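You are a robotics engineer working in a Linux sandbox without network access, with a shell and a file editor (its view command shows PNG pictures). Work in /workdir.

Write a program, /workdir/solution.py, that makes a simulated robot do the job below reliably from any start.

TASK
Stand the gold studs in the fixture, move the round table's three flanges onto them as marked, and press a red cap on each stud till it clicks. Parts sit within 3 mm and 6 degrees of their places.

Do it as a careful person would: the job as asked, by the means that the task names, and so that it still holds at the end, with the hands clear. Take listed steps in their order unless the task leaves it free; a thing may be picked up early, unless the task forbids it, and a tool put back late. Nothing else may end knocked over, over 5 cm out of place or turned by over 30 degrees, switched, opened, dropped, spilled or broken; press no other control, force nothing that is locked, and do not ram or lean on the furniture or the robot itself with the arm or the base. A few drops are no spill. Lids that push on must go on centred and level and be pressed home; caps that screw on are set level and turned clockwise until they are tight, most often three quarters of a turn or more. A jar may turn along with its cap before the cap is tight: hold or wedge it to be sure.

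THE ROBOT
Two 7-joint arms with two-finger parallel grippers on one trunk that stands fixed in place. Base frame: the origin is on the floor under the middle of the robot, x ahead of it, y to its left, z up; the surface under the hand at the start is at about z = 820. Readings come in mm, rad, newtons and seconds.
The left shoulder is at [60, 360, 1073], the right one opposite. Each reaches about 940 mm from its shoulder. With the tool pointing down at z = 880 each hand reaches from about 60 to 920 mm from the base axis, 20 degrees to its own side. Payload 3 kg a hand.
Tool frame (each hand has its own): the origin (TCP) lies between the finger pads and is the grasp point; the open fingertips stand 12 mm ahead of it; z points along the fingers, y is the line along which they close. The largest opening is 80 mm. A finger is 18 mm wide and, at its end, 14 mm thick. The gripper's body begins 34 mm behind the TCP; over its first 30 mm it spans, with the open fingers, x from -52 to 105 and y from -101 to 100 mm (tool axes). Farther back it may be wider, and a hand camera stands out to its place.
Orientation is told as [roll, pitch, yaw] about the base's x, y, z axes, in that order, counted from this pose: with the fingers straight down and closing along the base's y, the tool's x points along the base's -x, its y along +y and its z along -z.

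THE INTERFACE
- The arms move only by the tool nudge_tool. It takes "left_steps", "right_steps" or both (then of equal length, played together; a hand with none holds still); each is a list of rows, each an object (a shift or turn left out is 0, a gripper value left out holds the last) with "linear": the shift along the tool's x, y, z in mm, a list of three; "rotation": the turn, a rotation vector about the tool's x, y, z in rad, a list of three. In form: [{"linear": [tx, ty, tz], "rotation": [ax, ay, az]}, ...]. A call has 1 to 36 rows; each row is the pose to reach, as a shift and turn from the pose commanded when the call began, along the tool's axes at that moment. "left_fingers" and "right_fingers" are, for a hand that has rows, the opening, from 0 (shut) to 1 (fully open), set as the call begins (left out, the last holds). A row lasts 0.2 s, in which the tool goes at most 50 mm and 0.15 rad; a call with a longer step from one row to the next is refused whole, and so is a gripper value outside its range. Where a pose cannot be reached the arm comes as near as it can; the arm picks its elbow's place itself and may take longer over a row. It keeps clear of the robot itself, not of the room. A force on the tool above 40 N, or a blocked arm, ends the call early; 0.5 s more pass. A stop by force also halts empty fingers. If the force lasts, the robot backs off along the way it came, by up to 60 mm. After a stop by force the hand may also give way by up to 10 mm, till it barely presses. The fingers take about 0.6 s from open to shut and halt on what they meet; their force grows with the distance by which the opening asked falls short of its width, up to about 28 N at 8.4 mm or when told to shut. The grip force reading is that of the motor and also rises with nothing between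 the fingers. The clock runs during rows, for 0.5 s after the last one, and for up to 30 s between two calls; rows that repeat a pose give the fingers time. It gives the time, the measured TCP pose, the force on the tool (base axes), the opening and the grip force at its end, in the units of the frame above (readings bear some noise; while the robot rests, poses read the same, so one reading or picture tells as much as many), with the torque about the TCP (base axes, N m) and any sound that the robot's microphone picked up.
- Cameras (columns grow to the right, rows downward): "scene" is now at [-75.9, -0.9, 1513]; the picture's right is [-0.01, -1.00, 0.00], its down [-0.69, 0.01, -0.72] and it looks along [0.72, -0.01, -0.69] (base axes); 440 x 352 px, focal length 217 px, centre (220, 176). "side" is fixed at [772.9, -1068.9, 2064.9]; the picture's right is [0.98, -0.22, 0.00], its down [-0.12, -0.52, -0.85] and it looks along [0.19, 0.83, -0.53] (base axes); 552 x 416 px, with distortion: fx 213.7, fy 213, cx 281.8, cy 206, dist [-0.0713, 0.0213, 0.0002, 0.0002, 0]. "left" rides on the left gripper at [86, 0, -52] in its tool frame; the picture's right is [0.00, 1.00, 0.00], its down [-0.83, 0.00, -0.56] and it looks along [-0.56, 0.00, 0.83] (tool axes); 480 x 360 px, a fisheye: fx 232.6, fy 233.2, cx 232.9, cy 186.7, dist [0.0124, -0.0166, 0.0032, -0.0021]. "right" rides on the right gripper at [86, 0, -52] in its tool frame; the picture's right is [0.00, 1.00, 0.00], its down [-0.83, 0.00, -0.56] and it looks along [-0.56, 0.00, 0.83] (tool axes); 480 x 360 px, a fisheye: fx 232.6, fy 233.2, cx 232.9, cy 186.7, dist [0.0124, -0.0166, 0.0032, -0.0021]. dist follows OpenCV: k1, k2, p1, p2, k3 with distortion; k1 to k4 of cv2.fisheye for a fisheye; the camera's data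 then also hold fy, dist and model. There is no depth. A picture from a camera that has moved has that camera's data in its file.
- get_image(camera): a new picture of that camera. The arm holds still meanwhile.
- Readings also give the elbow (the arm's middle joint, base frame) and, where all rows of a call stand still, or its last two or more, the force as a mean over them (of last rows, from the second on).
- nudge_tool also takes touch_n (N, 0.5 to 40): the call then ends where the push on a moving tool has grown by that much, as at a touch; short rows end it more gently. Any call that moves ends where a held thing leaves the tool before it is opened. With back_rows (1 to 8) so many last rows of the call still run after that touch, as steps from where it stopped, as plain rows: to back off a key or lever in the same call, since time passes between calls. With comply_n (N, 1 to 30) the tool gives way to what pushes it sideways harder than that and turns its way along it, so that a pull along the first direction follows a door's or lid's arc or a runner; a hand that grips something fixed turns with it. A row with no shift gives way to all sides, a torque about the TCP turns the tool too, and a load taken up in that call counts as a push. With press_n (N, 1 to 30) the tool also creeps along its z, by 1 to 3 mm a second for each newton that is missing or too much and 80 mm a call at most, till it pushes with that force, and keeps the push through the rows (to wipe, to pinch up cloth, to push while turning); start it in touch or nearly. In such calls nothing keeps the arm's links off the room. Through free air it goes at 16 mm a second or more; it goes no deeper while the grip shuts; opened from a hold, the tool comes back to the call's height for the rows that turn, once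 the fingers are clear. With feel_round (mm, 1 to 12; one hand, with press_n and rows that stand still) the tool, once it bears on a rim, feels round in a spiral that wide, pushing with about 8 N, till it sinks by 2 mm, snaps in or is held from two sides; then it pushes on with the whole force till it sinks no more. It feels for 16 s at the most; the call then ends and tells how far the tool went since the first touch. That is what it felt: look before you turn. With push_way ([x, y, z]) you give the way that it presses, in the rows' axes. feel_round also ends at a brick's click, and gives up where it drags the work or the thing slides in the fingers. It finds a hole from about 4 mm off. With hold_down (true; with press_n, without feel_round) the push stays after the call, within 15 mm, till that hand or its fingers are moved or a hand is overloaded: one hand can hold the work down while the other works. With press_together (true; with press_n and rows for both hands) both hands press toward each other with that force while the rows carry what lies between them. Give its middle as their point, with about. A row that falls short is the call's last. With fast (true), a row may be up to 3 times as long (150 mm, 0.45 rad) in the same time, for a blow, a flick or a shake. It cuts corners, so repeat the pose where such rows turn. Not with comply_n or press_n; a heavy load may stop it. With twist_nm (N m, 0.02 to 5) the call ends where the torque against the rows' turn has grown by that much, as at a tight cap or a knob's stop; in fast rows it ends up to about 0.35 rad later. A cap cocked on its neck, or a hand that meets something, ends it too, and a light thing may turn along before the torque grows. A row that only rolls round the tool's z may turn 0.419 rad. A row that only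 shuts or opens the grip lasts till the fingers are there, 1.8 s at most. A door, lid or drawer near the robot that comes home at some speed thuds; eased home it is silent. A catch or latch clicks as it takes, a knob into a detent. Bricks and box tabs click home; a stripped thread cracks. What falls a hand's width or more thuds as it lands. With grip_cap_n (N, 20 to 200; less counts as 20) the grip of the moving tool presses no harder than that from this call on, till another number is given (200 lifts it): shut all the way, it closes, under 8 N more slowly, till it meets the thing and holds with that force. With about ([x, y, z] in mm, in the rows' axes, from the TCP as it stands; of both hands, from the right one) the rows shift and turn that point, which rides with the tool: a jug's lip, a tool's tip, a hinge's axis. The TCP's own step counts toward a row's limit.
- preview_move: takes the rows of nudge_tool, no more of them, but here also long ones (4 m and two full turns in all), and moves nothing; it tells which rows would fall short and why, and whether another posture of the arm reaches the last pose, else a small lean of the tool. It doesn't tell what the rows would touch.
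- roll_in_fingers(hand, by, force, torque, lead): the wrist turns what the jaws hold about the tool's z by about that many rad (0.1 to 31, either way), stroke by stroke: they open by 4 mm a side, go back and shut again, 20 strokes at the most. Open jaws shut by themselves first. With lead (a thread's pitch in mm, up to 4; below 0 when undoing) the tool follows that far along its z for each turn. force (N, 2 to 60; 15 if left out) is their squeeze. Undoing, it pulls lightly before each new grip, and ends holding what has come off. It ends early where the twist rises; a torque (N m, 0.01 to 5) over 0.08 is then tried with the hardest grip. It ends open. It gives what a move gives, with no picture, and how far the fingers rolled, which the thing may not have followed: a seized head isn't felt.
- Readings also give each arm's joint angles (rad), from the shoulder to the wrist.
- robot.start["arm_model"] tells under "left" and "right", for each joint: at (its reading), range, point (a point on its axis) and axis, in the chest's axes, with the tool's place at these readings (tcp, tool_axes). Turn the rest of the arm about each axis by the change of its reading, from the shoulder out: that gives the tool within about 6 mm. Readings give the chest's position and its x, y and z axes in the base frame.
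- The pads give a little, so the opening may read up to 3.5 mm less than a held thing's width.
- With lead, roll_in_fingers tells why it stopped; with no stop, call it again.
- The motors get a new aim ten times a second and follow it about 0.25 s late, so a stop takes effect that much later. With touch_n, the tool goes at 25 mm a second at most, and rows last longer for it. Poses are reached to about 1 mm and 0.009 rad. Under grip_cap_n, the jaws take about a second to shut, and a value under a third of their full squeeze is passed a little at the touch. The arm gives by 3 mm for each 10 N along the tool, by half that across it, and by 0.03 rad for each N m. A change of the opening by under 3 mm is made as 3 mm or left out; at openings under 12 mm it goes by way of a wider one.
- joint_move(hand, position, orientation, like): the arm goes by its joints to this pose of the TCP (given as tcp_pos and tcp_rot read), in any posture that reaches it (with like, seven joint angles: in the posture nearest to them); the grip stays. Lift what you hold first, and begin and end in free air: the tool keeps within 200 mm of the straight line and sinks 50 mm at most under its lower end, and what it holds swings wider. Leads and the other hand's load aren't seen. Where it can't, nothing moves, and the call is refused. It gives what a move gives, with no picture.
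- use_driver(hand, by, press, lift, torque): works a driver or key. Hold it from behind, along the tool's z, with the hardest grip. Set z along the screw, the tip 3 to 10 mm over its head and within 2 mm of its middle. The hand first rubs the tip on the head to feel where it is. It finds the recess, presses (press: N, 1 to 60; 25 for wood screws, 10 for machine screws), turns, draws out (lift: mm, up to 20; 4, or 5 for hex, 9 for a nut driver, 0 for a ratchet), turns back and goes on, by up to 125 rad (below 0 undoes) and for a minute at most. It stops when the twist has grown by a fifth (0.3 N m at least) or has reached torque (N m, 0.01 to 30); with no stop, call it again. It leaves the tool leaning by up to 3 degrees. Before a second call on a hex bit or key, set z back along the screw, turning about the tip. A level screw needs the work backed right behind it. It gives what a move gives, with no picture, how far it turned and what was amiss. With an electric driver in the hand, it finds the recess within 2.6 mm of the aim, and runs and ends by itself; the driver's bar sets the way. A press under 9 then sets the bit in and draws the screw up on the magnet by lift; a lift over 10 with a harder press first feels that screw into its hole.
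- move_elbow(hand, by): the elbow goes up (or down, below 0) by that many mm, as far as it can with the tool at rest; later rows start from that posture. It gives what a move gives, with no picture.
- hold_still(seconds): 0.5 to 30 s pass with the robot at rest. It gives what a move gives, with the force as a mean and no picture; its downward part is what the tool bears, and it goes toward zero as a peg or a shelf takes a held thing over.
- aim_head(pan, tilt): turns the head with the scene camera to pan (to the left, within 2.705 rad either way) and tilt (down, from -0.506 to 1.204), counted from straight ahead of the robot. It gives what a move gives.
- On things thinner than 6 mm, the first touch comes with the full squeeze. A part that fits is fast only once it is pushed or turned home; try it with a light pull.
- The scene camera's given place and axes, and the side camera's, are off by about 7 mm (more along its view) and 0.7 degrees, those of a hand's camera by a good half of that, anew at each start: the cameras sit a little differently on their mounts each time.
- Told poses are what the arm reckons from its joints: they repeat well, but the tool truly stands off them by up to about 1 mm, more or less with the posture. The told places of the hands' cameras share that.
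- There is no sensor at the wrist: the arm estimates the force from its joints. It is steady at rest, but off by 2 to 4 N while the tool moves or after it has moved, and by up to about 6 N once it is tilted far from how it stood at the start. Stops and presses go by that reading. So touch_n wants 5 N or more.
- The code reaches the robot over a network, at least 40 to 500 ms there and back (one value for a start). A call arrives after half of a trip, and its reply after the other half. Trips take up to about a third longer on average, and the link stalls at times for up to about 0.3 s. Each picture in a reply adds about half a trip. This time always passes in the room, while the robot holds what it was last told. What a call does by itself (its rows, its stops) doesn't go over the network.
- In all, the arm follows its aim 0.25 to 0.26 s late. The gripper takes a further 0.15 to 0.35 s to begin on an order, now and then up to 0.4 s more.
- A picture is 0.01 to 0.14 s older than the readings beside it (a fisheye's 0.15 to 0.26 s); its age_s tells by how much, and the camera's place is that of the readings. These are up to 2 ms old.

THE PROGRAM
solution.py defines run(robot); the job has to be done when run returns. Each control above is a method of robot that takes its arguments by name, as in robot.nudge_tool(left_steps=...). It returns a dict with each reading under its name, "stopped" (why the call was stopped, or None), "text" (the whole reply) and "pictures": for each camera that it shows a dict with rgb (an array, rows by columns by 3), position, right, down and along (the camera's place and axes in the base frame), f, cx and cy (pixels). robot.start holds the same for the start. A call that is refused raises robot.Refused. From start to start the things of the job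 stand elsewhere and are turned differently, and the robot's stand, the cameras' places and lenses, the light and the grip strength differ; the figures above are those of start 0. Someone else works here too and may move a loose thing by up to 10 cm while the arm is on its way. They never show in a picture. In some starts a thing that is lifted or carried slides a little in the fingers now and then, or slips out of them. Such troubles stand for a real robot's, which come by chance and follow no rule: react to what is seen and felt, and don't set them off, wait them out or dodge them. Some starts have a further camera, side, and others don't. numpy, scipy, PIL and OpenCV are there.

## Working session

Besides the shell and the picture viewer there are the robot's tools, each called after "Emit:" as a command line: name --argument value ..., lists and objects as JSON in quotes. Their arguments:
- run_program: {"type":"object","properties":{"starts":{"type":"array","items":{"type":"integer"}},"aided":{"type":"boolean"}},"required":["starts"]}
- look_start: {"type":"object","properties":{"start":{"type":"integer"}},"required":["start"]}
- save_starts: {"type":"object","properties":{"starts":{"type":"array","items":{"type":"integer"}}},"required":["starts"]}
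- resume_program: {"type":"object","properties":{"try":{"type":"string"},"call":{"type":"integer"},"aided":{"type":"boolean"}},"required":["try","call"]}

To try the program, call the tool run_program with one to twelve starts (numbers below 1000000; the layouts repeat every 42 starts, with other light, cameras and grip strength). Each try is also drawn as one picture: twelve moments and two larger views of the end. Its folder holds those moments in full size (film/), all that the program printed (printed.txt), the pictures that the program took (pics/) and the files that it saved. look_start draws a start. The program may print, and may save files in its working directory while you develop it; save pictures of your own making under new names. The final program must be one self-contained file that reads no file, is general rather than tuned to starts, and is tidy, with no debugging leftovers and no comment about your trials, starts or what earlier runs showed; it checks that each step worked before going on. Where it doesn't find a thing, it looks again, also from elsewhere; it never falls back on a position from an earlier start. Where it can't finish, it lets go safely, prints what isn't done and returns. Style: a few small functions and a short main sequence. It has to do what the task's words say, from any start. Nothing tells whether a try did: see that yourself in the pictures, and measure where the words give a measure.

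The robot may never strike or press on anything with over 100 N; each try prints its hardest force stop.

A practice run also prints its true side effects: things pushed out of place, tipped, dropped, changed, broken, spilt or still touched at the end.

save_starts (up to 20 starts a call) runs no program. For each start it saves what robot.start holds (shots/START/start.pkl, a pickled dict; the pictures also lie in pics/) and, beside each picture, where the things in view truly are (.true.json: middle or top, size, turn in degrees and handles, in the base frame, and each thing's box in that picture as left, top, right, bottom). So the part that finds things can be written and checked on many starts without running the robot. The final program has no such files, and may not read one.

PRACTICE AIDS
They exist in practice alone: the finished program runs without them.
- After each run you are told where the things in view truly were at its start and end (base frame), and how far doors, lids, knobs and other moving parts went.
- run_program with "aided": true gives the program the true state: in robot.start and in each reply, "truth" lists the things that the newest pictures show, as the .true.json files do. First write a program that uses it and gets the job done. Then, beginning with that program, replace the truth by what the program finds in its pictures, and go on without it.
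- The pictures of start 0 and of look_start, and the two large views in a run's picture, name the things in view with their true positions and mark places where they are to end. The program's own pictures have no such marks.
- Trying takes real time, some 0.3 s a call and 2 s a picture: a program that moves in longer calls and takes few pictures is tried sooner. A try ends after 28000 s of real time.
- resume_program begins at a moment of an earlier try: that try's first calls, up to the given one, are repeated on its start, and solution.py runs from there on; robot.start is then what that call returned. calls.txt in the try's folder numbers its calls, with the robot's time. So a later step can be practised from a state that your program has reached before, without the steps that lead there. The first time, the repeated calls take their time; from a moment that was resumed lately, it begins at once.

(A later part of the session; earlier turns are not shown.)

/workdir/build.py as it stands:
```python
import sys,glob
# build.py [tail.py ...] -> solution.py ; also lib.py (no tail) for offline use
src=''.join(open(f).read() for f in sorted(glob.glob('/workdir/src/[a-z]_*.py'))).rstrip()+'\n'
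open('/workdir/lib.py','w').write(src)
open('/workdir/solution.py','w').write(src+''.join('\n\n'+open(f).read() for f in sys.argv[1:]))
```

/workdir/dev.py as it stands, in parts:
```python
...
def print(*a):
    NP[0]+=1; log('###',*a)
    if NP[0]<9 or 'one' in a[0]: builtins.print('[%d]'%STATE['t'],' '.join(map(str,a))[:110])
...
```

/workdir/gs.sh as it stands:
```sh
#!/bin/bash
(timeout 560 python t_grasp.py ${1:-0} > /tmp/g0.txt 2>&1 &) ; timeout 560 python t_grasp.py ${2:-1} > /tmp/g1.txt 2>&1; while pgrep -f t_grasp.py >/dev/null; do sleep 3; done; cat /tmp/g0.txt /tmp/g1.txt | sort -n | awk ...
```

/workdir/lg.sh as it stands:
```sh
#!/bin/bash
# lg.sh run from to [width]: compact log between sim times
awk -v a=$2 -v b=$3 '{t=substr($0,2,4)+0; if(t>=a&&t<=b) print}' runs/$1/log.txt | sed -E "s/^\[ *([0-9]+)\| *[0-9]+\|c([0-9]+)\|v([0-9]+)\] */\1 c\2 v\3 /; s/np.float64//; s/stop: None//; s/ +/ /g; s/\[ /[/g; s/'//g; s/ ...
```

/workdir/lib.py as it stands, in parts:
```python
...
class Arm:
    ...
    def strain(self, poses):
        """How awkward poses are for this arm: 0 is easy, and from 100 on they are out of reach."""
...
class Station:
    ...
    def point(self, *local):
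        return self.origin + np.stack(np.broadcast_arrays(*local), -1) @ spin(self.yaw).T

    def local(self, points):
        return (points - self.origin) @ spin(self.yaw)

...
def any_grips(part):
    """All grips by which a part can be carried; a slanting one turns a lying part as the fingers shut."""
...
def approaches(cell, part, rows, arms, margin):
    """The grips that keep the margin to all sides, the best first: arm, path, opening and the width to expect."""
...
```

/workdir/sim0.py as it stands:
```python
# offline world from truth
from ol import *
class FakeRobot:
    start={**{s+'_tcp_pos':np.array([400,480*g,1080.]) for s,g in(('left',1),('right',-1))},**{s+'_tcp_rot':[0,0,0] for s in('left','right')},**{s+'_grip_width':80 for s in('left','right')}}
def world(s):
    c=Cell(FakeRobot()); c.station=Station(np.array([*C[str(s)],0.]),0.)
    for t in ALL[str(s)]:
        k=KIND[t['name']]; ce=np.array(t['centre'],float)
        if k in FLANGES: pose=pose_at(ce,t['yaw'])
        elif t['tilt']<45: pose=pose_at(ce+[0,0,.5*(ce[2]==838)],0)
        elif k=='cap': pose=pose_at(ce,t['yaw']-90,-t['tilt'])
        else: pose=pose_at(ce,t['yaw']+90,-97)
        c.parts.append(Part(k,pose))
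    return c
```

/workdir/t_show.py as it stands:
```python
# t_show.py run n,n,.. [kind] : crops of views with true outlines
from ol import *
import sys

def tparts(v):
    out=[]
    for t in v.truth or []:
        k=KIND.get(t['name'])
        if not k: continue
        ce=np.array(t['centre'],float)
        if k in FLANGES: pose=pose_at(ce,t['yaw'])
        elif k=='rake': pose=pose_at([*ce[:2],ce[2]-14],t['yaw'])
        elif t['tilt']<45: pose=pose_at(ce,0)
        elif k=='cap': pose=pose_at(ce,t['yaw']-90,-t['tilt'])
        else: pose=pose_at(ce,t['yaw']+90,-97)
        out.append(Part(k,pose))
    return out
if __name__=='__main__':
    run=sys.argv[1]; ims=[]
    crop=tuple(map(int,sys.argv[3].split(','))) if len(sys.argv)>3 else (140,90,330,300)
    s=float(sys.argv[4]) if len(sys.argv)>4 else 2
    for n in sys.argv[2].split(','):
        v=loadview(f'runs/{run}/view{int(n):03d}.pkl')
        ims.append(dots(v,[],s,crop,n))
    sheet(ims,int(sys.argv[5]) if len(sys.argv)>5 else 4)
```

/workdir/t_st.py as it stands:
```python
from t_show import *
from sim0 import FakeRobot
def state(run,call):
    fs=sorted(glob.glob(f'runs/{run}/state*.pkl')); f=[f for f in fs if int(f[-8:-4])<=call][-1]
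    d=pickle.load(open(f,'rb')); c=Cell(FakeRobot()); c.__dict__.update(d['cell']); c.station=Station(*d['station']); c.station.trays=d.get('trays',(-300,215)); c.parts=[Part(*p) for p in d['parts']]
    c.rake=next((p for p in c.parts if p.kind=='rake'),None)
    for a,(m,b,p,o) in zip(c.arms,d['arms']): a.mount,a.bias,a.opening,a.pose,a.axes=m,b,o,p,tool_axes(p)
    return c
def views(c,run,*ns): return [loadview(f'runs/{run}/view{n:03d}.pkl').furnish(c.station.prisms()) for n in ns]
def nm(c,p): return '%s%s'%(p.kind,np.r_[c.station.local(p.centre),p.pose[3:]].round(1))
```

```bash
cd /workdir && ./lg.sh 036_start175 1095 1100 200; cat > t_x.py <<'E'
from t_st import *
c=state('036_start175',681)
p=min([p for p in c.parts if p.kind=='stud'],key=lambda p:norm(c.station.local(p.centre)[:2]))
for y in range(-140,-205,-8):
    row=[]
    for x in range(-100,-10,10):
        p.pose[:3]=c.station.point(x,y,838.5); r='  .  '
        if np.hypot(x,y)>163:
          for m in (2.4,1.4,0.3,-2.2):
            o=next(approaches(c,p,any_grips(p),c.arms,m),None)
            if o: r='%s%s%3d'%({2.4:'A',1.4:'B',.3:'C',-2.2:'D'}[m],o[0].side[0],o[0].strain(o[1][-1][None])[0]); break
        row.append(r)
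    print(y,' '.join(row),flush=True)
E
timeout 560 python t_x.py
```

```text
1098 c681 v100 review 2 lacking [] brass[12.3 -123.9 894. 97.5 0. ] blue[-127.6 0. 891.7 90. 0. ] stud[-214.2 -460.3 845.1 0. 0. ] rake[-340.2 -278.8 823. -163.2 0. ] stud[-23.7 -180.5 838.5 0. 0. ]
1098 c681 v100 tidy stud[-23.7 -180.5 838.5 0. 0. ] 2.4 
1098 c681 v100 tidy stud[-23.7 -180.5 838.5 0. 0. ] 1.4 
1098 c681 v100 shove stud[-23.7 -180.5 838.5 0. 0. ] 20 
1098 c681 v100 rake_out stud[-23.7 -180.5 838.5 0. 0. ] 22 
1098 c681 v100 tidy stud[-23.7 -180.5 838.5 0. 0. ] 0.3 
1098 c681 v100 rake_out stud[-23.7 -180.5 838.5 0. 0. ] 999 
1098 c681 v100 shove stud[-23.7 -180.5 838.5 0. 0. ] 999 
1098 c681 v100 rake_out stud[-23.7 -180.5 838.5 0. 0. ] 999 [stud[-23.7 -180.5 838.5 0. 0. ]] 
1098 c681 v100 roll stud[-23.7 -180.5 838.5 0. 0. ] 
1098 c681 v100 tidy stud[-23.7 -180.5 838.5 0. 0. ] -2.2 
1098 c681 v100 ### Setback: a stud is out of reach
1098 c681 v100 recover 
-140   .     .     .     .     .     .     .     .     .  
-148 Dl  0   .     .     .     .     .     .     .     .  
-156 Al  0 Cl  0   .     .     .     .     .     .     .  
-164 Al  0 Al  0 Al  0 Cl 59 Cl 85 Dl 94   .     .     .  
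-172 Al  0 Al  0 Al  1 Al 19 Al 84 Al 57 Cl 80   .     .  
-180 Al  0 Al  0 Al  9 Al  0 Al 44 Al 65 Al 83 Dl 98   .  
-188 Al  0 Al  0 Al  0 Al  0 Al 15 Al 73 Al 91 Cl 57   .  
-196 Bl  0 Al  0 Al  0 Al  8 Al 24 Al 35 Al 50 Al 65 Cl 82
-204 Dl  0 Al  0 Al  0 Al 16 Al  0 Al 44 Al 59 Al 73 Al 92
```

```bash
cd /workdir && ./gs.sh
```

```text
0 1s m1.4 capL(-212,-168) 
2 30s shove capL(-83,-229)>(-83,-193) o80; R5a stud(-146,-46)>(-151,-111) 13s 
3 9s R5H capL(-160,-50)>(-160,-117); R5a stud(-102,-90)>(-73,-168) 1s 
4 8s R5 stud(-144,-24)>(-177,23) 6s 
6 3s R5 capL(-123,-92)>(-123,-150) 2s 
7 32s R5a stud(-95,-99)>(-61,-141); R5a stud(-61,-141)>(-39,-168); m0.3 stud(-39,-168) 
8 3s R5a stud(-101,-93)>(-72,-171) 1s 
9 6s R5 stud(-157,-9)>(-186,41) 2s 
10 3s shove studL(-187,-157)>(-174,-141) o80 1s 
12 17s shove capL(-90,-254)>(-72,-302) o80; R5 capL(-138,-106)>(-144,-141); R5 stud(-97,-141)>(-85,-173); R5 capL(-169,18)>(-186,39) 2s 
14 25s R5 stud(-125,-74)>(-125,-148); shovea studL(-88,-266)>(-75,-299) o80; m-2.2 capL(-163,-176) 
15 7s R5 stud(-91,-148)>(-78,-181) 2s 
16 6s shove capL(-93,-223)>(-93,-187) o80; R5 stud(-129,-77)>(-140,-142) 1s 
17 5s shove studL(-94,-215)>(-94,-179) p-16 o80; R5H capL(-117,-142)>(-144,-142) 1s 
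18 7s shove studL(-93,-212)>(-93,-188) o80; R5 stud(-138,-87)>(-148,-144) 1s 
19 11s R5H capL(-129,-134)>(-141,-141); R5a stud(-108,-69)>(-91,-121); R5 stud(-91,-121)>(-66,-173) 2s 
20 4s R5H capL(-133,-119)>(-139,-136) 2s 
21 77s R5a stud(-132,-82)>(-138,-63); R5a stud(-138,-63)>(-146,-41); R5 stud(-146,-41)>(-177,43); R5 stud(-124,-32)>(-124,-154) 2s 
22 8s shovea capL(-92,-248)>(-90,-251) o80; shove capL(-90,-251)>(-72,-300) o80 2s 
23 17s R5 stud(-160,-35)>(-160,-133) 14s 
24 4s shove studL(-93,-217)>(-93,-181) p-16 o80; R5 stud(-133,-68)>(-133,-142) 1s 
25 3s shove studL(-100,-215)>(-100,-179) o80 1s 
26 10s R5H capL(-131,-139)>(-145,-144); R5 capL(-150,-66)>(-187,-21) 2s 
27 4s m1.4 capL(-91,-274) ; R5 stud(-147,-59)>(-147,-141) 2s 
30 8s R5 stud(-115,-113)>(-106,-162); R5 stud(-110,-56)>(-110,-162) 1s 
31 5s m1.4 studL(-165,-324) ; m1.4 capL(-85,-198) ; R5 stud(-105,-122)>(-94,-168) 1s 
33 2s m1.4 capL(-180,-156) 
35 3s R5H capL(-118,-114)>(-144,-136) 1s 
36 5s m1.4 studL(-89,-267) ; R5 capL(-140,-52)>(-140,-142) 2s 
38 4s shove capL(-88,-212)>(-88,-188) o0; R5 stud(-121,-89)>(-121,-155) 1s 
40 24s R5 capL(-122,-121)>(-122,-155); R5a stud(-87,-121)>(-69,-169); R5a stud(-115,-38)>(-93,-158) 3s 
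41 26s R5H capL(-145,-98)>(-165,-115); R5a stud(-89,-107)>(-46,-157); R5a stud(-46,-157)>(-31,-179) 5s 
```

```bash
cd /workdir && python build.py dev.py && cp -r src src_037
```

```text
(no output)
```

Emit:
run_program --starts '[259,273,293,292,260,255,271,282,274,277,285,265]' --aided true

```text
start 259: the program ran to its end; ended at 1575 s after 943 calls; force stops 0; side effects: none; picture: runs/037_start259/film.png
truly, at the start (base frame, mm): gold stud middle [705.0, 193.0, 838.0], turned -71.0 degrees; gold stud middle [770.0, 176.0, 838.0], turned -179.0 degrees; gold stud middle [654.0, -313.0, 838.0], turned -93.0 degrees; gold stud middle [605.0, 70.0, 838.0], turned 132.0 degrees; gold stud middle [652.0, -185.0, 843.0], turned -90.0 degrees; gold stud middle [601.0, -315.0, 838.0], turned 39.0 degrees; brass flange middle [877.0, 152.0, 894.0], turned -83.0 degrees; copper flange middle [878.0, 375.0, 893.0], turned 93.0 degrees; blue flange middle [737.0, 275.0, 891.0], turned -90.0 degrees; red thread cap middle [749.0, -287.0, 827.0], turned -2.0 degrees; red thread cap middle [543.0, -62.0, 827.0], turned -7.0 degrees; red thread cap middle [750.0, -220.0, 827.0], turned 105.0 degrees; red thread cap middle [582.0, 30.0, 827.0], turned 61.0 degrees; red thread cap middle [706.0, -214.0, 827.0], turned -134.0 degrees; red thread cap middle [641.0, -261.0, 827.0], turned 88.0 degrees; round table index button middle [681.0, -9.0, 865.0], slid to -0.0 (shut 0.0, open 4.0)
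truly, at the end (base frame, mm): gold stud middle [625.0, 128.0, 851.0], turned -84.0 degrees; gold stud middle [625.0, 346.0, 851.0], turned -155.0 degrees; gold stud middle [625.0, 379.0, 851.0], turned 11.0 degrees; brass flange middle [625.0, 425.0, 839.0], turned 90.0 degrees; copper flange middle [626.0, 300.0, 839.0], turned 91.0 degrees; blue flange middle [625.0, 175.0, 839.0], turned 90.0 degrees; red thread cap middle [625.0, 346.0, 860.0], turned -15.0 degrees; red thread cap middle [625.0, 220.0, 860.0], turned -39.0 degrees; red thread cap middle [625.0, 128.0, 860.0], turned -140.0 degrees; red thread cap middle [626.0, 254.0, 860.0], turned 14.0 degrees; red thread cap middle [625.0, 379.0, 860.0], turned -74.0 degrees; zinc-plated flange middle [688.0, 635.0, 839.0], turned 169.0 degrees; blackened flange middle [688.0, 635.0, 833.0], turned 79.0 degrees; green tray middle [688.0, 635.0, 840.0], turned -101.0 degrees; bare studded flange middle [686.0, -666.0, 837.0], turned -99.0 degrees
truly, parts that move: round table index button slides from 0 (shut) to 4 (open) mm: -0 at the start, -0 to -0 on the way, -0 at the end; round table power switch turns from 0 (shut) to 90 (open) degrees: 0 at the start, 0 to 0 on the way, 0 at the end; small round table turns from 0 (shut) to 360 (open) degrees: 0 at the start, 0 to 0 on the way, 0 at the end; scale power button slides from 0 (shut) to 4 (open) mm: -0 at the start, -0 to -0 on the way, -0 at the end; gauge plunger slides from 0 (shut) to 70 (open) mm: 0 at the start, 0 to 0 on the way, 0 at the end; upper bench drawer slides from 0 (shut) to 360 (open) mm: 0 at the start, 0 to 0 on the way, 0 at the end; first press button slides from 0 (shut) to 4 (open) mm: -0 at the start, -0 to -0 on the way, -0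 at the end; reset button slides from 0 (shut) to 4 (open) mm: -0 at the start, -0 to -0 on the way, -0 at the end
[1575] Done.

start 273: the program ran to its end; ended at 2090 s after 1276 calls; force stops 0; side effects: none; picture: runs/037_start273/film.png
truly, at the start (base frame, mm): gold stud middle [657.0, -268.0, 838.0], turned 92.0 degrees; gold stud middle [683.0, 193.0, 838.0], turned 104.0 degrees; gold stud middle [589.0, 99.0, 838.0], turned 20.0 degrees; gold stud middle [691.0, 243.0, 838.0], turned 125.0 degrees; gold stud middle [617.0, -271.0, 838.0], turned -174.0 degrees; gold stud middle [534.0, 11.0, 838.0], turned 109.0 degrees; brass flange middle [869.0, 165.0, 894.0], turned 147.0 degrees; copper flange middle [847.0, 354.0, 893.0], turned 1.0 degrees; blue flange middle [692.0, 227.0, 894.0], turned 54.0 degrees; red thread cap middle [737.0, 8.0, 827.0], turned -115.0 degrees; red thread cap middle [582.0, -207.0, 835.0], turned -102.0 degrees; red thread cap middle [691.0, -225.0, 827.0], turned 95.0 degrees; red thread cap middle [561.0, -326.0, 827.0], turned -40.0 degrees; red thread cap middle [636.0, -89.0, 827.0], turned -35.0 degrees; red thread cap middle [532.0, 61.0, 827.0], turned -172.0 degrees; stud middle [699.0, -139.0, 841.0], turned 88.0 degrees
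truly, at the end (base frame, mm): gold stud middle [576.0, 379.0, 851.0], turned -44.0 degrees; gold stud middle [575.0, 220.0, 851.0], turned 134.0 degrees; gold stud middle [576.0, 253.0, 851.0], turned 78.0 degrees; gold stud middle [575.0, 128.0, 851.0], turned -172.0 degrees; gold stud middle [576.0, 346.0, 851.0], turned 108.0 degrees; brass flange middle [575.0, 425.0, 839.0], turned 90.0 degrees; copper flange middle [575.0, 300.0, 839.0], turned 90.0 degrees; blue flange middle [574.0, 175.0, 839.0], turned -90.0 degrees; red thread cap middle [575.0, 220.0, 860.0], turned -17.0 degrees; red thread cap middle [575.0, 128.0, 860.0], turned -136.0 degrees; red thread cap middle [576.0, 379.0, 860.0], turned -45.0 degrees; red thread cap middle [576.0, 346.0, 860.0], turned 40.0 degrees; red thread cap middle [576.0, 253.0, 860.0], turned 14.0 degrees; zinc-plated flange middle [598.0, 622.0, 839.0], turned 174.0 degrees; blackened flange middle [598.0, 622.0, 833.0], turned 84.0 degrees; green tray middle [598.0, 622.0, 840.0], turned -96.0 degrees
truly, parts that move: round table power switch turns from 0 (shut) to 90 (open) degrees: 0 at the start, 0 to 0 on the way, 0 at the end; small round table turns from 0 (shut) to 360 (open) degrees: 0 at the start, 0 to 0 on the way, -0 at the end; round table index button slides from 0 (shut) to 4 (open) mm: -0 at the start, -0 to -0 on the way, -0 at the end; upper bench drawer slides from 0 (shut) to 360 (open) mm: 0 at the start, 0 to 0 on the way, 0 at the end; gauge plunger slides from 0 (shut) to 70 (open) mm: 0 at the start, 0 to 0 on the way, 0 at the end; scale power button slides from 0 (shut) to 4 (open) mm: -0 at the start, -0 to -0 on the way, -0 at the end; scale tare button slides from 0 (shut) to 4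 (open) mm: -0 at the start, -0 to -0 on the way, -0 at the end; scale pan slides from 0 (shut) to 8 (open) mm: -0 at the start, -0 to -0 on the way, -0 at the end
[236] Setback: a stud has slipped out
[475] Setback: a cap is not where it was
[539] Setback: a cap has slipped out
[1557] Setback: a brass has slipped out
[1616] Setback: a brass has slipped out
[1871] Setback: a cap has slipped out
[2090] Done.

start 293: the program ran to its end; ended at 2123 s after 1004 calls; force stops 0; side effects: none; picture: runs/037_start293/film.png
truly, at the start (base frame, mm): gold stud middle [723.0, -42.0, 838.0], turned -170.0 degrees; gold stud middle [649.0, -299.0, 838.0], turned -6.0 degrees; gold stud middle [646.0, -256.0, 838.0], turned 120.0 degrees; gold stud middle [691.0, -226.0, 838.0], turned -36.0 degrees; gold stud middle [633.0, -207.0, 838.0], turned -58.0 degrees; brass flange middle [868.0, 154.0, 894.0], turned -128.0 degrees; copper flange middle [875.0, 384.0, 893.0], turned 88.0 degrees; blue flange middle [668.0, 246.0, 894.0], turned 88.0 degrees; red thread cap middle [670.0, 177.0, 827.0], turned 58.0 degrees; red thread cap middle [603.0, 124.0, 831.0], turned 180.0 degrees; red thread cap middle [535.0, 242.0, 831.0], turned -133.0 degrees; red thread cap middle [526.0, -136.0, 827.0], turned -174.0 degrees; red thread cap middle [559.0, -267.0, 827.0], turned -138.0 degrees; red thread cap middle [557.0, 74.0, 827.0], turned 15.0 degrees; gauge plunger middle [903.0, -315.0, 1027.0], slid to 0.0 (shut 0.0, open 70.0); stud middle [699.0, -139.0, 841.0], turned 88.0 degrees
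truly, at the end (base frame, mm): gold stud middle [576.0, 221.0, 851.0], turned -102.0 degrees; gold stud middle [576.0, 379.0, 851.0], turned -8.0 degrees; gold stud middle [575.0, 345.0, 851.0], turned 120.0 degrees; gold stud middle [575.0, 128.0, 851.0], turned -59.0 degrees; brass flange middle [575.0, 425.0, 839.0], turned -89.0 degrees; copper flange middle [575.0, 300.0, 839.0], turned 90.0 degrees; blue flange middle [575.0, 175.0, 839.0], turned 90.0 degrees; red thread cap middle [575.0, 128.0, 860.0], turned 165.0 degrees; red thread cap middle [576.0, 221.0, 860.0], turned 59.0 degrees; red thread cap middle [575.0, 253.0, 860.0], turned -106.0 degrees; red thread cap middle [576.0, 379.0, 860.0], turned -94.0 degrees; red thread cap middle [575.0, 345.0, 860.0], turned 165.0 degrees; zinc-plated flange middle [652.0, 648.0, 839.0], turned -177.0 degrees; blackened flange middle [652.0, 648.0, 833.0], turned 93.0 degrees; green tray middle [652.0, 648.0, 840.0], turned -87.0 degrees; bare studded flange middle [636.0, -665.0, 837.0], turned -98.0 degrees
truly, parts that move: gauge plunger slides from 0 (shut) to 70 (open) mm: 0 at the start, 0 to 0 on the way, 0 at the end; round table power switch turns from 0 (shut) to 90 (open) degrees: 0 at the start, 0 to 0 on the way, 0 at the end; round table index button slides from 0 (shut) to 4 (open) mm: -0 at the start, -0 to -0 on the way, -0 at the end; small round table turns from 0 (shut) to 360 (open) degrees: -0 at the start, -0 to -0 on the way, 0 at the end; scale pan slides from 0 (shut) to 8 (open) mm: -0 at the start, -0 to -0 on the way, -0 at the end; scale power button slides from 0 (shut) to 4 (open) mm: -0 at the start, -0 to -0 on the way, -0 at the end; scale tare button slides from 0 (shut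) to 4 (open) mm: -0 at the start, -0 to -0 on the way, -0 at the end; upper bench drawer slides from 0 (shut) to 360 (open) mm: 0 at the start, 0 to 0 on the way, 0 at the end
[2123] Done.

start 292: the program ran to its end; ended at 2270 s after 1333 calls; force stops 0; side effects: none; picture: runs/037_start292/film.png
truly, at the start (base frame, mm): gold stud middle [728.0, 154.0, 838.0], turned -96.0 degrees; gold stud middle [700.0, 237.0, 838.0], turned -23.0 degrees; gold stud middle [571.0, 59.0, 838.0], turned -15.0 degrees; gold stud middle [658.0, -248.0, 838.0], turned 16.0 degrees; gold stud middle [639.0, -193.0, 838.0], turned 8.0 degrees; gold stud middle [574.0, -311.0, 838.0], turned -146.0 degrees; brass flange middle [815.0, 147.0, 891.0], turned 0.0 degrees; copper flange middle [846.0, 386.0, 894.0], turned -35.0 degrees; blue flange middle [687.0, 275.0, 891.0], turned -90.0 degrees; red thread cap middle [665.0, -305.0, 827.0], turned -10.0 degrees; red thread cap middle [564.0, -350.0, 827.0], turned 69.0 degrees; red thread cap middle [677.0, -216.0, 827.0], turned -92.0 degrees; red thread cap middle [663.0, -61.0, 827.0], turned -139.0 degrees; red thread cap middle [643.0, 161.0, 827.0], turned -75.0 degrees; red thread cap middle [693.0, 154.0, 827.0], turned 177.0 degrees; small round table middle [815.0, 275.0, 882.0], turned to 0.0 degrees (shut 0.0, open 360.0)
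truly, at the end (base frame, mm): gold stud middle [575.0, 128.0, 851.0], turned 5.0 degrees; gold stud middle [575.0, 253.0, 851.0], turned 46.0 degrees; gold stud middle [575.0, 345.0, 851.0], turned 15.0 degrees; gold stud middle [575.0, 379.0, 851.0], turned -68.0 degrees; brass flange middle [575.0, 425.0, 839.0], turned -90.0 degrees; copper flange middle [575.0, 300.0, 839.0], turned -91.0 degrees; blue flange middle [576.0, 175.0, 839.0], turned -90.0 degrees; red thread cap middle [575.0, 379.0, 860.0], turned 133.0 degrees; red thread cap middle [575.0, 128.0, 860.0], turned 13.0 degrees; red thread cap middle [575.0, 345.0, 860.0], turned 72.0 degrees; red thread cap middle [575.0, 253.0, 860.0], turned 16.0 degrees; red thread cap middle [575.0, 220.0, 860.0], turned -104.0 degrees; zinc-plated flange middle [645.0, 626.0, 839.0], turned 175.0 degrees; blackened flange middle [645.0, 626.0, 833.0], turned 85.0 degrees; green tray middle [645.0, 626.0, 840.0], turned -95.0 degrees; bare studded flange middle [640.0, -666.0, 837.0], turned -104.0 degrees
truly, parts that move: small round table turns from 0 (shut) to 360 (open) degrees: 0 at the start, 0 to 0 on the way, 0 at the end; round table power switch turns from 0 (shut) to 90 (open) degrees: 0 at the start, 0 to 0 on the way, 0 at the end; round table index button slides from 0 (shut) to 4 (open) mm: -0 at the start, -0 to -0 on the way, -0 at the end; upper bench drawer slides from 0 (shut) to 360 (open) mm: 0 at the start, 0 to 0 on the way, 0 at the end; gauge plunger slides from 0 (shut) to 70 (open) mm: 0 at the start, 0 to 0 on the way, 0 at the end; arbor press ram slides from 0 (shut) to 42 (open) mm: 0 at the start, 0 to 0 on the way, 0 at the end; scale pan slides from 0 (shut) to 8 (open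) mm: -0 at the start, -0 to -0 on the way, -0 at the end; first press button slides from 0 (shut) to 4 (open) mm: -0 at the start, -0 to -0 on the way, -0 at the end
[500] Setback: the right hand did not get there (out of reach)
[1176] Setback: a stud has slipped out
[1586] Setback: a stud has slipped out
[2073] Setback: a cap has slipped out
[2270] Done.

start 260: the program ran to its end; ended at 1600 s after 942 calls; force stops 0; side effects: none; picture: runs/037_start260/film.png
truly, at the start (base frame, mm): gold stud middle [619.0, -465.0, 838.0], turned 21.0 degrees; gold stud middle [490.0, -393.0, 838.0], turned -43.0 degrees; gold stud middle [664.0, 32.0, 838.0], turned 101.0 degrees; gold stud middle [676.0, -63.0, 838.0], turned 63.0 degrees; gold stud middle [635.0, -364.0, 838.0], turned 165.0 degrees; gold stud middle [586.0, -419.0, 838.0], turned 135.0 degrees; brass flange middle [806.0, 25.0, 891.0], turned -145.0 degrees; copper flange middle [765.0, 253.0, 891.0], turned -180.0 degrees; blue flange middle [635.0, 152.0, 894.0], turned -90.0 degrees; red thread cap middle [573.0, -471.0, 827.0], turned -155.0 degrees; red thread cap middle [487.0, -98.0, 827.0], turned -172.0 degrees; red thread cap middle [582.0, 33.0, 827.0], turned 40.0 degrees; red thread cap middle [517.0, -173.0, 827.0], turned -19.0 degrees; red thread cap middle [587.0, -299.0, 827.0], turned -120.0 degrees; red thread cap middle [590.0, -266.0, 827.0], turned -77.0 degrees; stud middle [691.0, -428.0, 827.0], turned -25.0 degrees
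truly, at the end (base frame, mm): gold stud middle [525.0, 229.0, 851.0], turned -14.0 degrees; gold stud middle [525.0, -21.0, 851.0], turned 105.0 degrees; gold stud middle [526.0, 71.0, 851.0], turned -107.0 degrees; gold stud middle [526.0, 104.0, 851.0], turned -135.0 degrees; gold stud middle [526.0, 196.0, 851.0], turned 135.0 degrees; brass flange middle [525.0, 276.0, 839.0], turned -89.0 degrees; copper flange middle [525.0, 149.0, 839.0], turned -90.0 degrees; blue flange middle [525.0, 25.0, 839.0], turned -90.0 degrees; red thread cap middle [526.0, 196.0, 860.0], turned 106.0 degrees; red thread cap middle [526.0, 104.0, 860.0], turned 15.0 degrees; red thread cap middle [525.0, 229.0, 860.0], turned -2.0 degrees; red thread cap middle [526.0, 71.0, 860.0], turned 71.0 degrees; red thread cap middle [525.0, -21.0, 860.0], turned 75.0 degrees; zinc-plated flange middle [580.0, 477.0, 839.0], turned -172.0 degrees; blackened flange middle [580.0, 477.0, 833.0], turned 98.0 degrees; green tray middle [580.0, 477.0, 840.0], turned -82.0 degrees
truly, parts that move: round table power switch turns from 0 (shut) to 90 (open) degrees: 0 at the start, 0 to 0 on the way, 0 at the end; small round table turns from 0 (shut) to 360 (open) degrees: -0 at the start, -0 to -0 on the way, -0 at the end; round table index button slides from 0 (shut) to 4 (open) mm: -0 at the start, -0 to -0 on the way, -0 at the end; scale pan slides from 0 (shut) to 8 (open) mm: -0 at the start, -0 to -0 on the way, -0 at the end; gauge plunger slides from 0 (shut) to 70 (open) mm: 0 at the start, 0 to 0 on the way, 0 at the end; scale power button slides from 0 (shut) to 4 (open) mm: -0 at the start, -0 to -0 on the way, -0 at the end; first press button slides from 0 (shut) to 4 (open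) mm: -0 at the start, -0 to -0 on the way, -0 at the end; reset button slides from 0 (shut) to 4 (open) mm: -0 at the start, -0 to -0 on the way, -0 at the end
[1599] Done.

start 255: the program ran to its end; ended at 1880 s after 1220 calls; force stops 0; side effects: none; picture: runs/037_start255/film.png
truly, at the start (base frame, mm): gold stud middle [613.0, 85.0, 838.0], turned 94.0 degrees; gold stud middle [446.0, -29.0, 838.0], turned 151.0 degrees; gold stud middle [530.0, -376.0, 838.0], turned -62.0 degrees; gold stud middle [626.0, -106.0, 838.0], turned -173.0 degrees; gold stud middle [455.0, -69.0, 838.0], turned 30.0 degrees; gold stud middle [574.0, -358.0, 838.0], turned 5.0 degrees; brass flange middle [765.0, 61.0, 894.0], turned -108.0 degrees; copper flange middle [746.0, 296.0, 894.0], turned -119.0 degrees; blue flange middle [609.0, 171.0, 894.0], turned 150.0 degrees; red thread cap middle [555.0, 125.0, 827.0], turned 175.0 degrees; red thread cap middle [487.0, -205.0, 835.0], turned 85.0 degrees; red thread cap middle [555.0, -149.0, 827.0], turned -107.0 degrees; red thread cap middle [625.0, -157.0, 827.0], turned -76.0 degrees; red thread cap middle [491.0, -319.0, 835.0], turned 1.0 degrees; red thread cap middle [431.0, -109.0, 827.0], turned -78.0 degrees; round table index button middle [531.0, -109.0, 865.0], slid to -0.0 (shut 0.0, open 4.0)
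truly, at the end (base frame, mm): gold stud middle [475.0, 28.0, 851.0], turned 96.0 degrees; gold stud middle [476.0, 154.0, 851.0], turned 67.0 degrees; gold stud middle [476.0, 121.0, 851.0], turned 57.0 degrees; gold stud middle [475.0, 245.0, 851.0], turned -30.0 degrees; gold stud middle [476.0, 279.0, 851.0], turned -24.0 degrees; brass flange middle [475.0, 325.0, 839.0], turned 90.0 degrees; copper flange middle [475.0, 200.0, 839.0], turned -90.0 degrees; blue flange middle [475.0, 75.0, 839.0], turned -90.0 degrees; red thread cap middle [476.0, 121.0, 860.0], turned -45.0 degrees; red thread cap middle [476.0, 279.0, 860.0], turned 0.0 degrees; red thread cap middle [475.0, 245.0, 860.0], turned -103.0 degrees; red thread cap middle [476.0, 154.0, 860.0], turned -135.0 degrees; red thread cap middle [475.0, 28.0, 860.0], turned 75.0 degrees; zinc-plated flange middle [548.0, 541.0, 839.0], turned 176.0 degrees; blackened flange middle [548.0, 541.0, 833.0], turned 86.0 degrees; green tray middle [548.0, 541.0, 840.0], turned -94.0 degrees
truly, parts that move: round table index button slides from 0 (shut) to 4 (open) mm: -0 at the start, -0 to -0 on the way, -0 at the end; small round table turns from 0 (shut) to 360 (open) degrees: -0 at the start, -0 to -0 on the way, -0 at the end; round table power switch turns from 0 (shut) to 90 (open) degrees: 0 at the start, 0 to 0 on the way, 0 at the end; gauge plunger slides from 0 (shut) to 70 (open) mm: 0 at the start, 0 to 0 on the way, 0 at the end; scale power button slides from 0 (shut) to 4 (open) mm: -0 at the start, -0 to -0 on the way, -0 at the end; scale pan slides from 0 (shut) to 8 (open) mm: -0 at the start, -0 to -0 on the way, -0 at the end; first press button slides from 0 (shut) to 4 (open) mm: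 -0 at the start, -0 to -0 on the way, -0 at the end; mode switch turns from 0 (shut) to 90 (open) degrees: -0 at the start, -0 to -0 on the way, -0 at the end
[241] Setback: a cap has slipped out
[534] Setback: a stud has slipped out
[733] Setback: the fingers missed a cap
[1602] Setback: a cap has slipped out
[1880] Done.

start 271: the program ran to its end; ended at 789 s after 485 calls; force stops 0; side effects: none; picture: runs/037_start271/film.png
truly, at the start (base frame, mm): gold stud middle [489.0, -202.0, 838.0], turned 70.0 degrees; gold stud middle [507.0, 43.0, 827.0], turned -66.0 degrees; gold stud middle [506.0, 104.0, 838.0], turned -15.0 degrees; gold stud middle [633.0, -245.0, 838.0], turned 80.0 degrees; gold stud middle [619.0, -195.0, 838.0], turned -176.0 degrees; gold stud middle [657.0, 256.0, 838.0], turned -76.0 degrees; brass flange middle [824.0, 244.0, 893.0], turned 113.0 degrees; copper flange middle [812.0, 414.0, 894.0], turned -4.0 degrees; blue flange middle [667.0, 368.0, 891.0], turned 78.0 degrees; red thread cap middle [636.0, 191.0, 827.0], turned 173.0 degrees; red thread cap middle [680.0, 13.0, 827.0], turned 109.0 degrees; red thread cap middle [535.0, -278.0, 827.0], turned 75.0 degrees; red thread cap middle [556.0, -230.0, 827.0], turned 47.0 degrees; red thread cap middle [605.0, -5.0, 827.0], turned -14.0 degrees; red thread cap middle [562.0, -68.0, 835.0], turned 118.0 degrees; small round table middle [765.0, 325.0, 882.0], turned to 0.0 degrees (shut 0.0, open 360.0)
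truly, at the end (base frame, mm): gold stud middle [489.0, -202.0, 838.0], turned 70.0 degrees; gold stud middle [337.0, -66.0, 838.0], turned -167.0 degrees; gold stud middle [335.0, 67.0, 838.0], turned -15.0 degrees; gold stud middle [335.0, -20.0, 838.0], turned 79.0 degrees; gold stud middle [619.0, -195.0, 838.0], turned -176.0 degrees; gold stud middle [657.0, 256.0, 838.0], turned -76.0 degrees; brass flange middle [824.0, 244.0, 893.0], turned 113.0 degrees; copper flange middle [812.0, 414.0, 894.0], turned -4.0 degrees; blue flange middle [667.0, 368.0, 891.0], turned 78.0 degrees; red thread cap middle [382.0, -66.0, 832.0], turned -45.0 degrees; red thread cap middle [382.0, 67.0, 832.0], turned 29.0 degrees; red thread cap middle [340.0, -219.0, 832.0], turned 14.0 degrees; red thread cap middle [337.0, -155.0, 832.0], turned -17.0 degrees; red thread cap middle [337.0, -109.0, 832.0], turned 19.0 degrees; red thread cap middle [337.0, 24.0, 832.0], turned 43.0 degrees; bare studded flange middle [578.0, -615.0, 837.0], turned -103.0 degrees
truly, parts that move: small round table turns from 0 (shut) to 360 (open) degrees: 0 at the start, 0 to 0 on the way, 0 at the end; round table power switch turns from 0 (shut) to 90 (open) degrees: 0 at the start, 0 to 0 on the way, 0 at the end; round table index button slides from 0 (shut) to 4 (open) mm: -0 at the start, -0 to -0 on the way, -0 at the end; gauge plunger slides from 0 (shut) to 70 (open) mm: 0 at the start, 0 to 0 on the way, 0 at the end; upper bench drawer slides from 0 (shut) to 360 (open) mm: 0 at the start, 0 to 0 on the way, 0 at the end; scale tare button slides from 0 (shut) to 4 (open) mm: -0 at the start, -0 to -0 on the way, -0 at the end; arbor press ram slides from 0 (shut) to 42 (open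) mm: 0 at the start, 0 to 0 on the way, 0 at the end; scale pan slides from 0 (shut) to 8 (open) mm: -0 at the start, -0 to -0 on the way, -0 at the end
[615] Setback: a stud is out of reach
[638] Setback: a stud is out of reach
[654] Setback: a stud is out of reach
[668] Setback: a stud is out of reach
[684] Setback: a stud is out of reach
[699] Setback: a stud is out of reach
[715] Setback: a stud is out of reach
[731] Setback: a stud is out of reach
[789] Not done: 1 brass flange not in place, 1 copper flange not in place, 1 blue flange not in place, 6 stud not in

start 282: the program ran to its end; ended at 1439 s after 918 calls; force stops 0; side effects: none; picture: runs/037_start282/film.png
truly, at the start (base frame, mm): gold stud middle [708.0, 64.0, 842.0], turned 176.0 degrees; gold stud middle [740.0, -233.0, 838.0], turned -160.0 degrees; gold stud middle [800.0, 13.0, 838.0], turned -178.0 degrees; gold stud middle [802.0, -361.0, 838.0], turned 40.0 degrees; gold stud middle [681.0, -439.0, 838.0], turned 89.0 degrees; brass flange middle [903.0, 26.0, 893.0], turned 75.0 degrees; copper flange middle [951.0, 244.0, 894.0], turned -110.0 degrees; blue flange middle [787.0, 125.0, 891.0], turned -90.0 degrees; red thread cap middle [722.0, -405.0, 827.0], turned -11.0 degrees; red thread cap middle [637.0, -172.0, 827.0], turned -94.0 degrees; red thread cap middle [693.0, -269.0, 835.0], turned -122.0 degrees; red thread cap middle [629.0, -324.0, 827.0], turned -171.0 degrees; red thread cap middle [795.0, -438.0, 827.0], turned 26.0 degrees; red thread cap middle [717.0, -479.0, 827.0], turned 130.0 degrees; round table power switch middle [731.0, -98.0, 872.0], turned to 0.0 degrees (shut 0.0, open 90.0); round table index button middle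 [731.0, -159.0, 865.0], slid to -0.0 (shut 0.0, open 4.0)
truly, at the end (base frame, mm): gold stud middle [676.0, 196.0, 851.0], turned 139.0 degrees; gold stud middle [676.0, 71.0, 851.0], turned -115.0 degrees; gold stud middle [675.0, -21.0, 851.0], turned -136.0 degrees; gold stud middle [676.0, 229.0, 851.0], turned 14.0 degrees; brass flange middle [675.0, 276.0, 839.0], turned 90.0 degrees; copper flange middle [676.0, 151.0, 839.0], turned -90.0 degrees; blue flange middle [675.0, 25.0, 839.0], turned -90.0 degrees; red thread cap middle [676.0, 196.0, 860.0], turned 46.0 degrees; red thread cap middle [675.0, -21.0, 860.0], turned 151.0 degrees; red thread cap middle [676.0, 71.0, 860.0], turned 52.0 degrees; red thread cap middle [676.0, 104.0, 860.0], turned 138.0 degrees; red thread cap middle [676.0, 229.0, 860.0], turned -45.0 degrees; red thread cap middle [676.0, 321.0, 860.0], turned 42.0 degrees
truly, parts that move: round table power switch turns from 0 (shut) to 90 (open) degrees: 0 at the start, 0 to 0 on the way, 0 at the end; round table index button slides from 0 (shut) to 4 (open) mm: -0 at the start, -0 to -0 on the way, -0 at the end; small round table turns from 0 (shut) to 360 (open) degrees: -0 at the start, -0 to -0 on the way, -0 at the end; upper bench drawer slides from 0 (shut) to 360 (open) mm: 0 at the start, 0 to 0 on the way, 0 at the end; lower bench drawer slides from 0 (shut) to 360 (open) mm: 0 at the start, 0 to 0 on the way, 0 at the end; arbor press ram slides from 0 (shut) to 42 (open) mm: 0 at the start, 0 to 0 on the way, 0 at the end; gauge plunger slides from 0 (shut) to 70 (open) mm: 0 at the start, 0 to 0 on the way, 0 at the end; scale pan slides from 0 (shut) to 8 (open) mm: -0 at the start, -0 to -0 on the way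, -0 at the end
[1439] Done.

start 274: the program ran to its end; ended at 1922 s after 1301 calls; force stops 0; side effects: none; picture: runs/037_start274/film.png
truly, at the start (base frame, mm): gold stud middle [641.0, 199.0, 838.0], turned -149.0 degrees; gold stud middle [554.0, 53.0, 838.0], turned -89.0 degrees; gold stud middle [569.0, -18.0, 838.0], turned 159.0 degrees; gold stud middle [725.0, -18.0, 838.0], turned -16.0 degrees; gold stud middle [619.0, -308.0, 838.0], turned 19.0 degrees; gold stud middle [687.0, -236.0, 838.0], turned -16.0 degrees; brass flange middle [795.0, 160.0, 894.0], turned -83.0 degrees; copper flange middle [827.0, 361.0, 893.0], turned -78.0 degrees; blue flange middle [674.0, 243.0, 894.0], turned -110.0 degrees; red thread cap middle [723.0, 27.0, 827.0], turned 95.0 degrees; red thread cap middle [520.0, -109.0, 827.0], turned 130.0 degrees; red thread cap middle [639.0, -264.0, 827.0], turned -67.0 degrees; red thread cap middle [561.0, -308.0, 827.0], turned -155.0 degrees; red thread cap middle [567.0, -245.0, 827.0], turned -149.0 degrees; red thread cap middle [540.0, -30.0, 827.0], turned -7.0 degrees; gauge plunger middle [903.0, -315.0, 1027.0], slid to 0.0 (shut 0.0, open 70.0)
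truly, at the end (base frame, mm): gold stud middle [575.0, 346.0, 851.0], turned 106.0 degrees; gold stud middle [575.0, 379.0, 851.0], turned 15.0 degrees; brass flange middle [575.0, 426.0, 839.0], turned -89.0 degrees; copper flange middle [575.0, 301.0, 839.0], turned -90.0 degrees; blue flange middle [575.0, 175.0, 839.0], turned -89.0 degrees; red thread cap middle [575.0, 129.0, 860.0], turned -75.0 degrees; red thread cap middle [574.0, 254.0, 860.0], turned -104.0 degrees; red thread cap middle [575.0, 346.0, 860.0], turned -43.0 degrees; red thread cap middle [575.0, 379.0, 860.0], turned 105.0 degrees; red thread cap middle [575.0, 221.0, 860.0], turned -13.0 degrees; zinc-plated flange middle [668.0, 631.0, 839.0], turned -178.0 degrees; bare studded flange middle [635.0, -665.0, 837.0], turned -98.0 degrees; blackened flange middle [668.0, 631.0, 833.0], turned 92.0 degrees; green tray middle [668.0, 631.0, 840.0], turned -88.0 degrees; studded test flange middle [720.0, -550.0, 837.0], turned -87.0 degrees; hole gauge middle [740.0, -410.0, 835.0], turned -90.0 degrees
truly, parts that move: gauge plunger slides from 0 (shut) to 70 (open) mm: 0 at the start, 0 to 0 on the way, 0 at the end; round table power switch turns from 0 (shut) to 90 (open) degrees: 0 at the start, 0 to 0 on the way, 0 at the end; small round table turns from 0 (shut) to 360 (open) degrees: 0 at the start, 0 to 0 on the way, -0 at the end; round table index button slides from 0 (shut) to 4 (open) mm: -0 at the start, -0 to -0 on the way, -0 at the end; scale power button slides from 0 (shut) to 4 (open) mm: -0 at the start, -0 to -0 on the way, -0 at the end; upper bench drawer slides from 0 (shut) to 360 (open) mm: 0 at the start, 0 to 0 on the way, 0 at the end; lower bench drawer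 slides from 0 (shut) to 360 (open) mm: 0 at the start, 0 to 0 on the way, 0 at the end; scale tare button slides from 0 (shut) to 4 (open) mm: -0 at the start, -0 to -0 on the way, -0 at the end
[280] Setback: a stud has slipped out
[739] Setback: a stud has slipped out
[828] Setback: a stud has slipped out
[908] Setback: a stud has slipped out
[952] Setback: a stud is not where it was
[982] Setback: a stud has slipped out
[1007] Setback: a stud has slipped out
[1102] Setback: a stud has slipped out
[1922] Done.

start 277: the program ran to its end; ended at 1374 s after 892 calls; force stops 0; side effects: none; picture: runs/037_start277/film.png
truly, at the start (base frame, mm): gold stud middle [598.0, 199.0, 838.0], turned -84.0 degrees; gold stud middle [568.0, -269.0, 838.0], turned -161.0 degrees; gold stud middle [500.0, -215.0, 838.0], turned 12.0 degrees; gold stud middle [665.0, 110.0, 827.0], turned 2.0 degrees; gold stud middle [645.0, -211.0, 838.0], turned 124.0 degrees; gold stud middle [582.0, -92.0, 838.0], turned -56.0 degrees; brass flange middle [761.0, 254.0, 894.0], turned -61.0 degrees; copper flange middle [766.0, 435.0, 894.0], turned -124.0 degrees; blue flange middle [637.0, 325.0, 891.0], turned -90.0 degrees; red thread cap middle [611.0, -269.0, 827.0], turned -122.0 degrees; red thread cap middle [589.0, -206.0, 827.0], turned -61.0 degrees; red thread cap middle [520.0, -14.0, 835.0], turned -128.0 degrees; red thread cap middle [586.0, 1.0, 827.0], turned -92.0 degrees; red thread cap middle [481.0, 40.0, 827.0], turned -175.0 degrees; red thread cap middle [630.0, -163.0, 827.0], turned 179.0 degrees; gauge plunger middle [853.0, -265.0, 1027.0], slid to 0.0 (shut 0.0, open 70.0)
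truly, at the end (base frame, mm): gold stud middle [525.0, 270.0, 851.0], turned -51.0 degrees; gold stud middle [526.0, 396.0, 851.0], turned -162.0 degrees; gold stud middle [526.0, 178.0, 851.0], turned 11.0 degrees; gold stud middle [526.0, 304.0, 851.0], turned -176.0 degrees; gold stud middle [526.0, 429.0, 851.0], turned 18.0 degrees; brass flange middle [525.0, 475.0, 839.0], turned 90.0 degrees; copper flange middle [525.0, 350.0, 839.0], turned -90.0 degrees; blue flange middle [525.0, 225.0, 839.0], turned 90.0 degrees; red thread cap middle [526.0, 429.0, 860.0], turned -15.0 degrees; red thread cap middle [526.0, 304.0, 860.0], turned 99.0 degrees; red thread cap middle [526.0, 178.0, 860.0], turned 166.0 degrees; red thread cap middle [525.0, 270.0, 860.0], turned -16.0 degrees; red thread cap middle [526.0, 396.0, 860.0], turned -15.0 degrees; bare studded flange middle [585.0, -615.0, 837.0], turned -98.0 degrees; brass nut middle [668.0, -454.0, 830.0], turned -87.0 degrees; zinc-plated flange middle [613.0, 665.0, 839.0], turned 178.0 degrees
truly, parts that move: gauge plunger slides from 0 (shut) to 70 (open) mm: 0 at the start, 0 to 0 on the way, 0 at the end; small round table turns from 0 (shut) to 360 (open) degrees: 0 at the start, 0 to 0 on the way, 0 at the end; round table power switch turns from 0 (shut) to 90 (open) degrees: 0 at the start, 0 to 0 on the way, 0 at the end; round table index button slides from 0 (shut) to 4 (open) mm: -0 at the start, -0 to -0 on the way, -0 at the end; scale power button slides from 0 (shut) to 4 (open) mm: -0 at the start, -0 to -0 on the way, -0 at the end; arbor press ram slides from 0 (shut) to 42 (open) mm: 0 at the start, 0 to 0 on the way, 0 at the end; scale pan slides from 0 (shut) to 8 (open) mm: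 -0 at the start, -0 to -0 on the way, -0 at the end; upper bench drawer slides from 0 (shut) to 360 (open) mm: 0 at the start, 0 to 0 on the way, 0 at the end
[730] Setback: a stud has slipped out
[1374] Done.

start 285: the program ran to its end; ended at 918 s after 616 calls; force stops 0; side effects: none; picture: runs/037_start285/film.png
truly, at the start (base frame, mm): gold stud middle [590.0, 20.0, 838.0], turned 36.0 degrees; gold stud middle [726.0, 95.0, 838.0], turned 66.0 degrees; gold stud middle [627.0, -350.0, 838.0], turned 132.0 degrees; gold stud middle [773.0, -100.0, 838.0], turned 32.0 degrees; gold stud middle [688.0, 153.0, 838.0], turned -104.0 degrees; gold stud middle [687.0, -131.0, 838.0], turned -160.0 degrees; brass flange middle [865.0, 97.0, 891.0], turned 0.0 degrees; copper flange middle [879.0, 308.0, 894.0], turned -116.0 degrees; blue flange middle [737.0, 225.0, 891.0], turned -90.0 degrees; red thread cap middle [583.0, 131.0, 830.0], turned -162.0 degrees; red thread cap middle [592.0, -33.0, 827.0], turned -142.0 degrees; red thread cap middle [709.0, -273.0, 827.0], turned -103.0 degrees; red thread cap middle [606.0, -73.0, 827.0], turned 75.0 degrees; red thread cap middle [685.0, 69.0, 827.0], turned -165.0 degrees; round table index button middle [681.0, -59.0, 865.0], slid to -0.0 (shut 0.0, open 4.0); round table power switch middle [681.0, 2.0, 872.0], turned to 0.0 degrees (shut 0.0, open 90.0)
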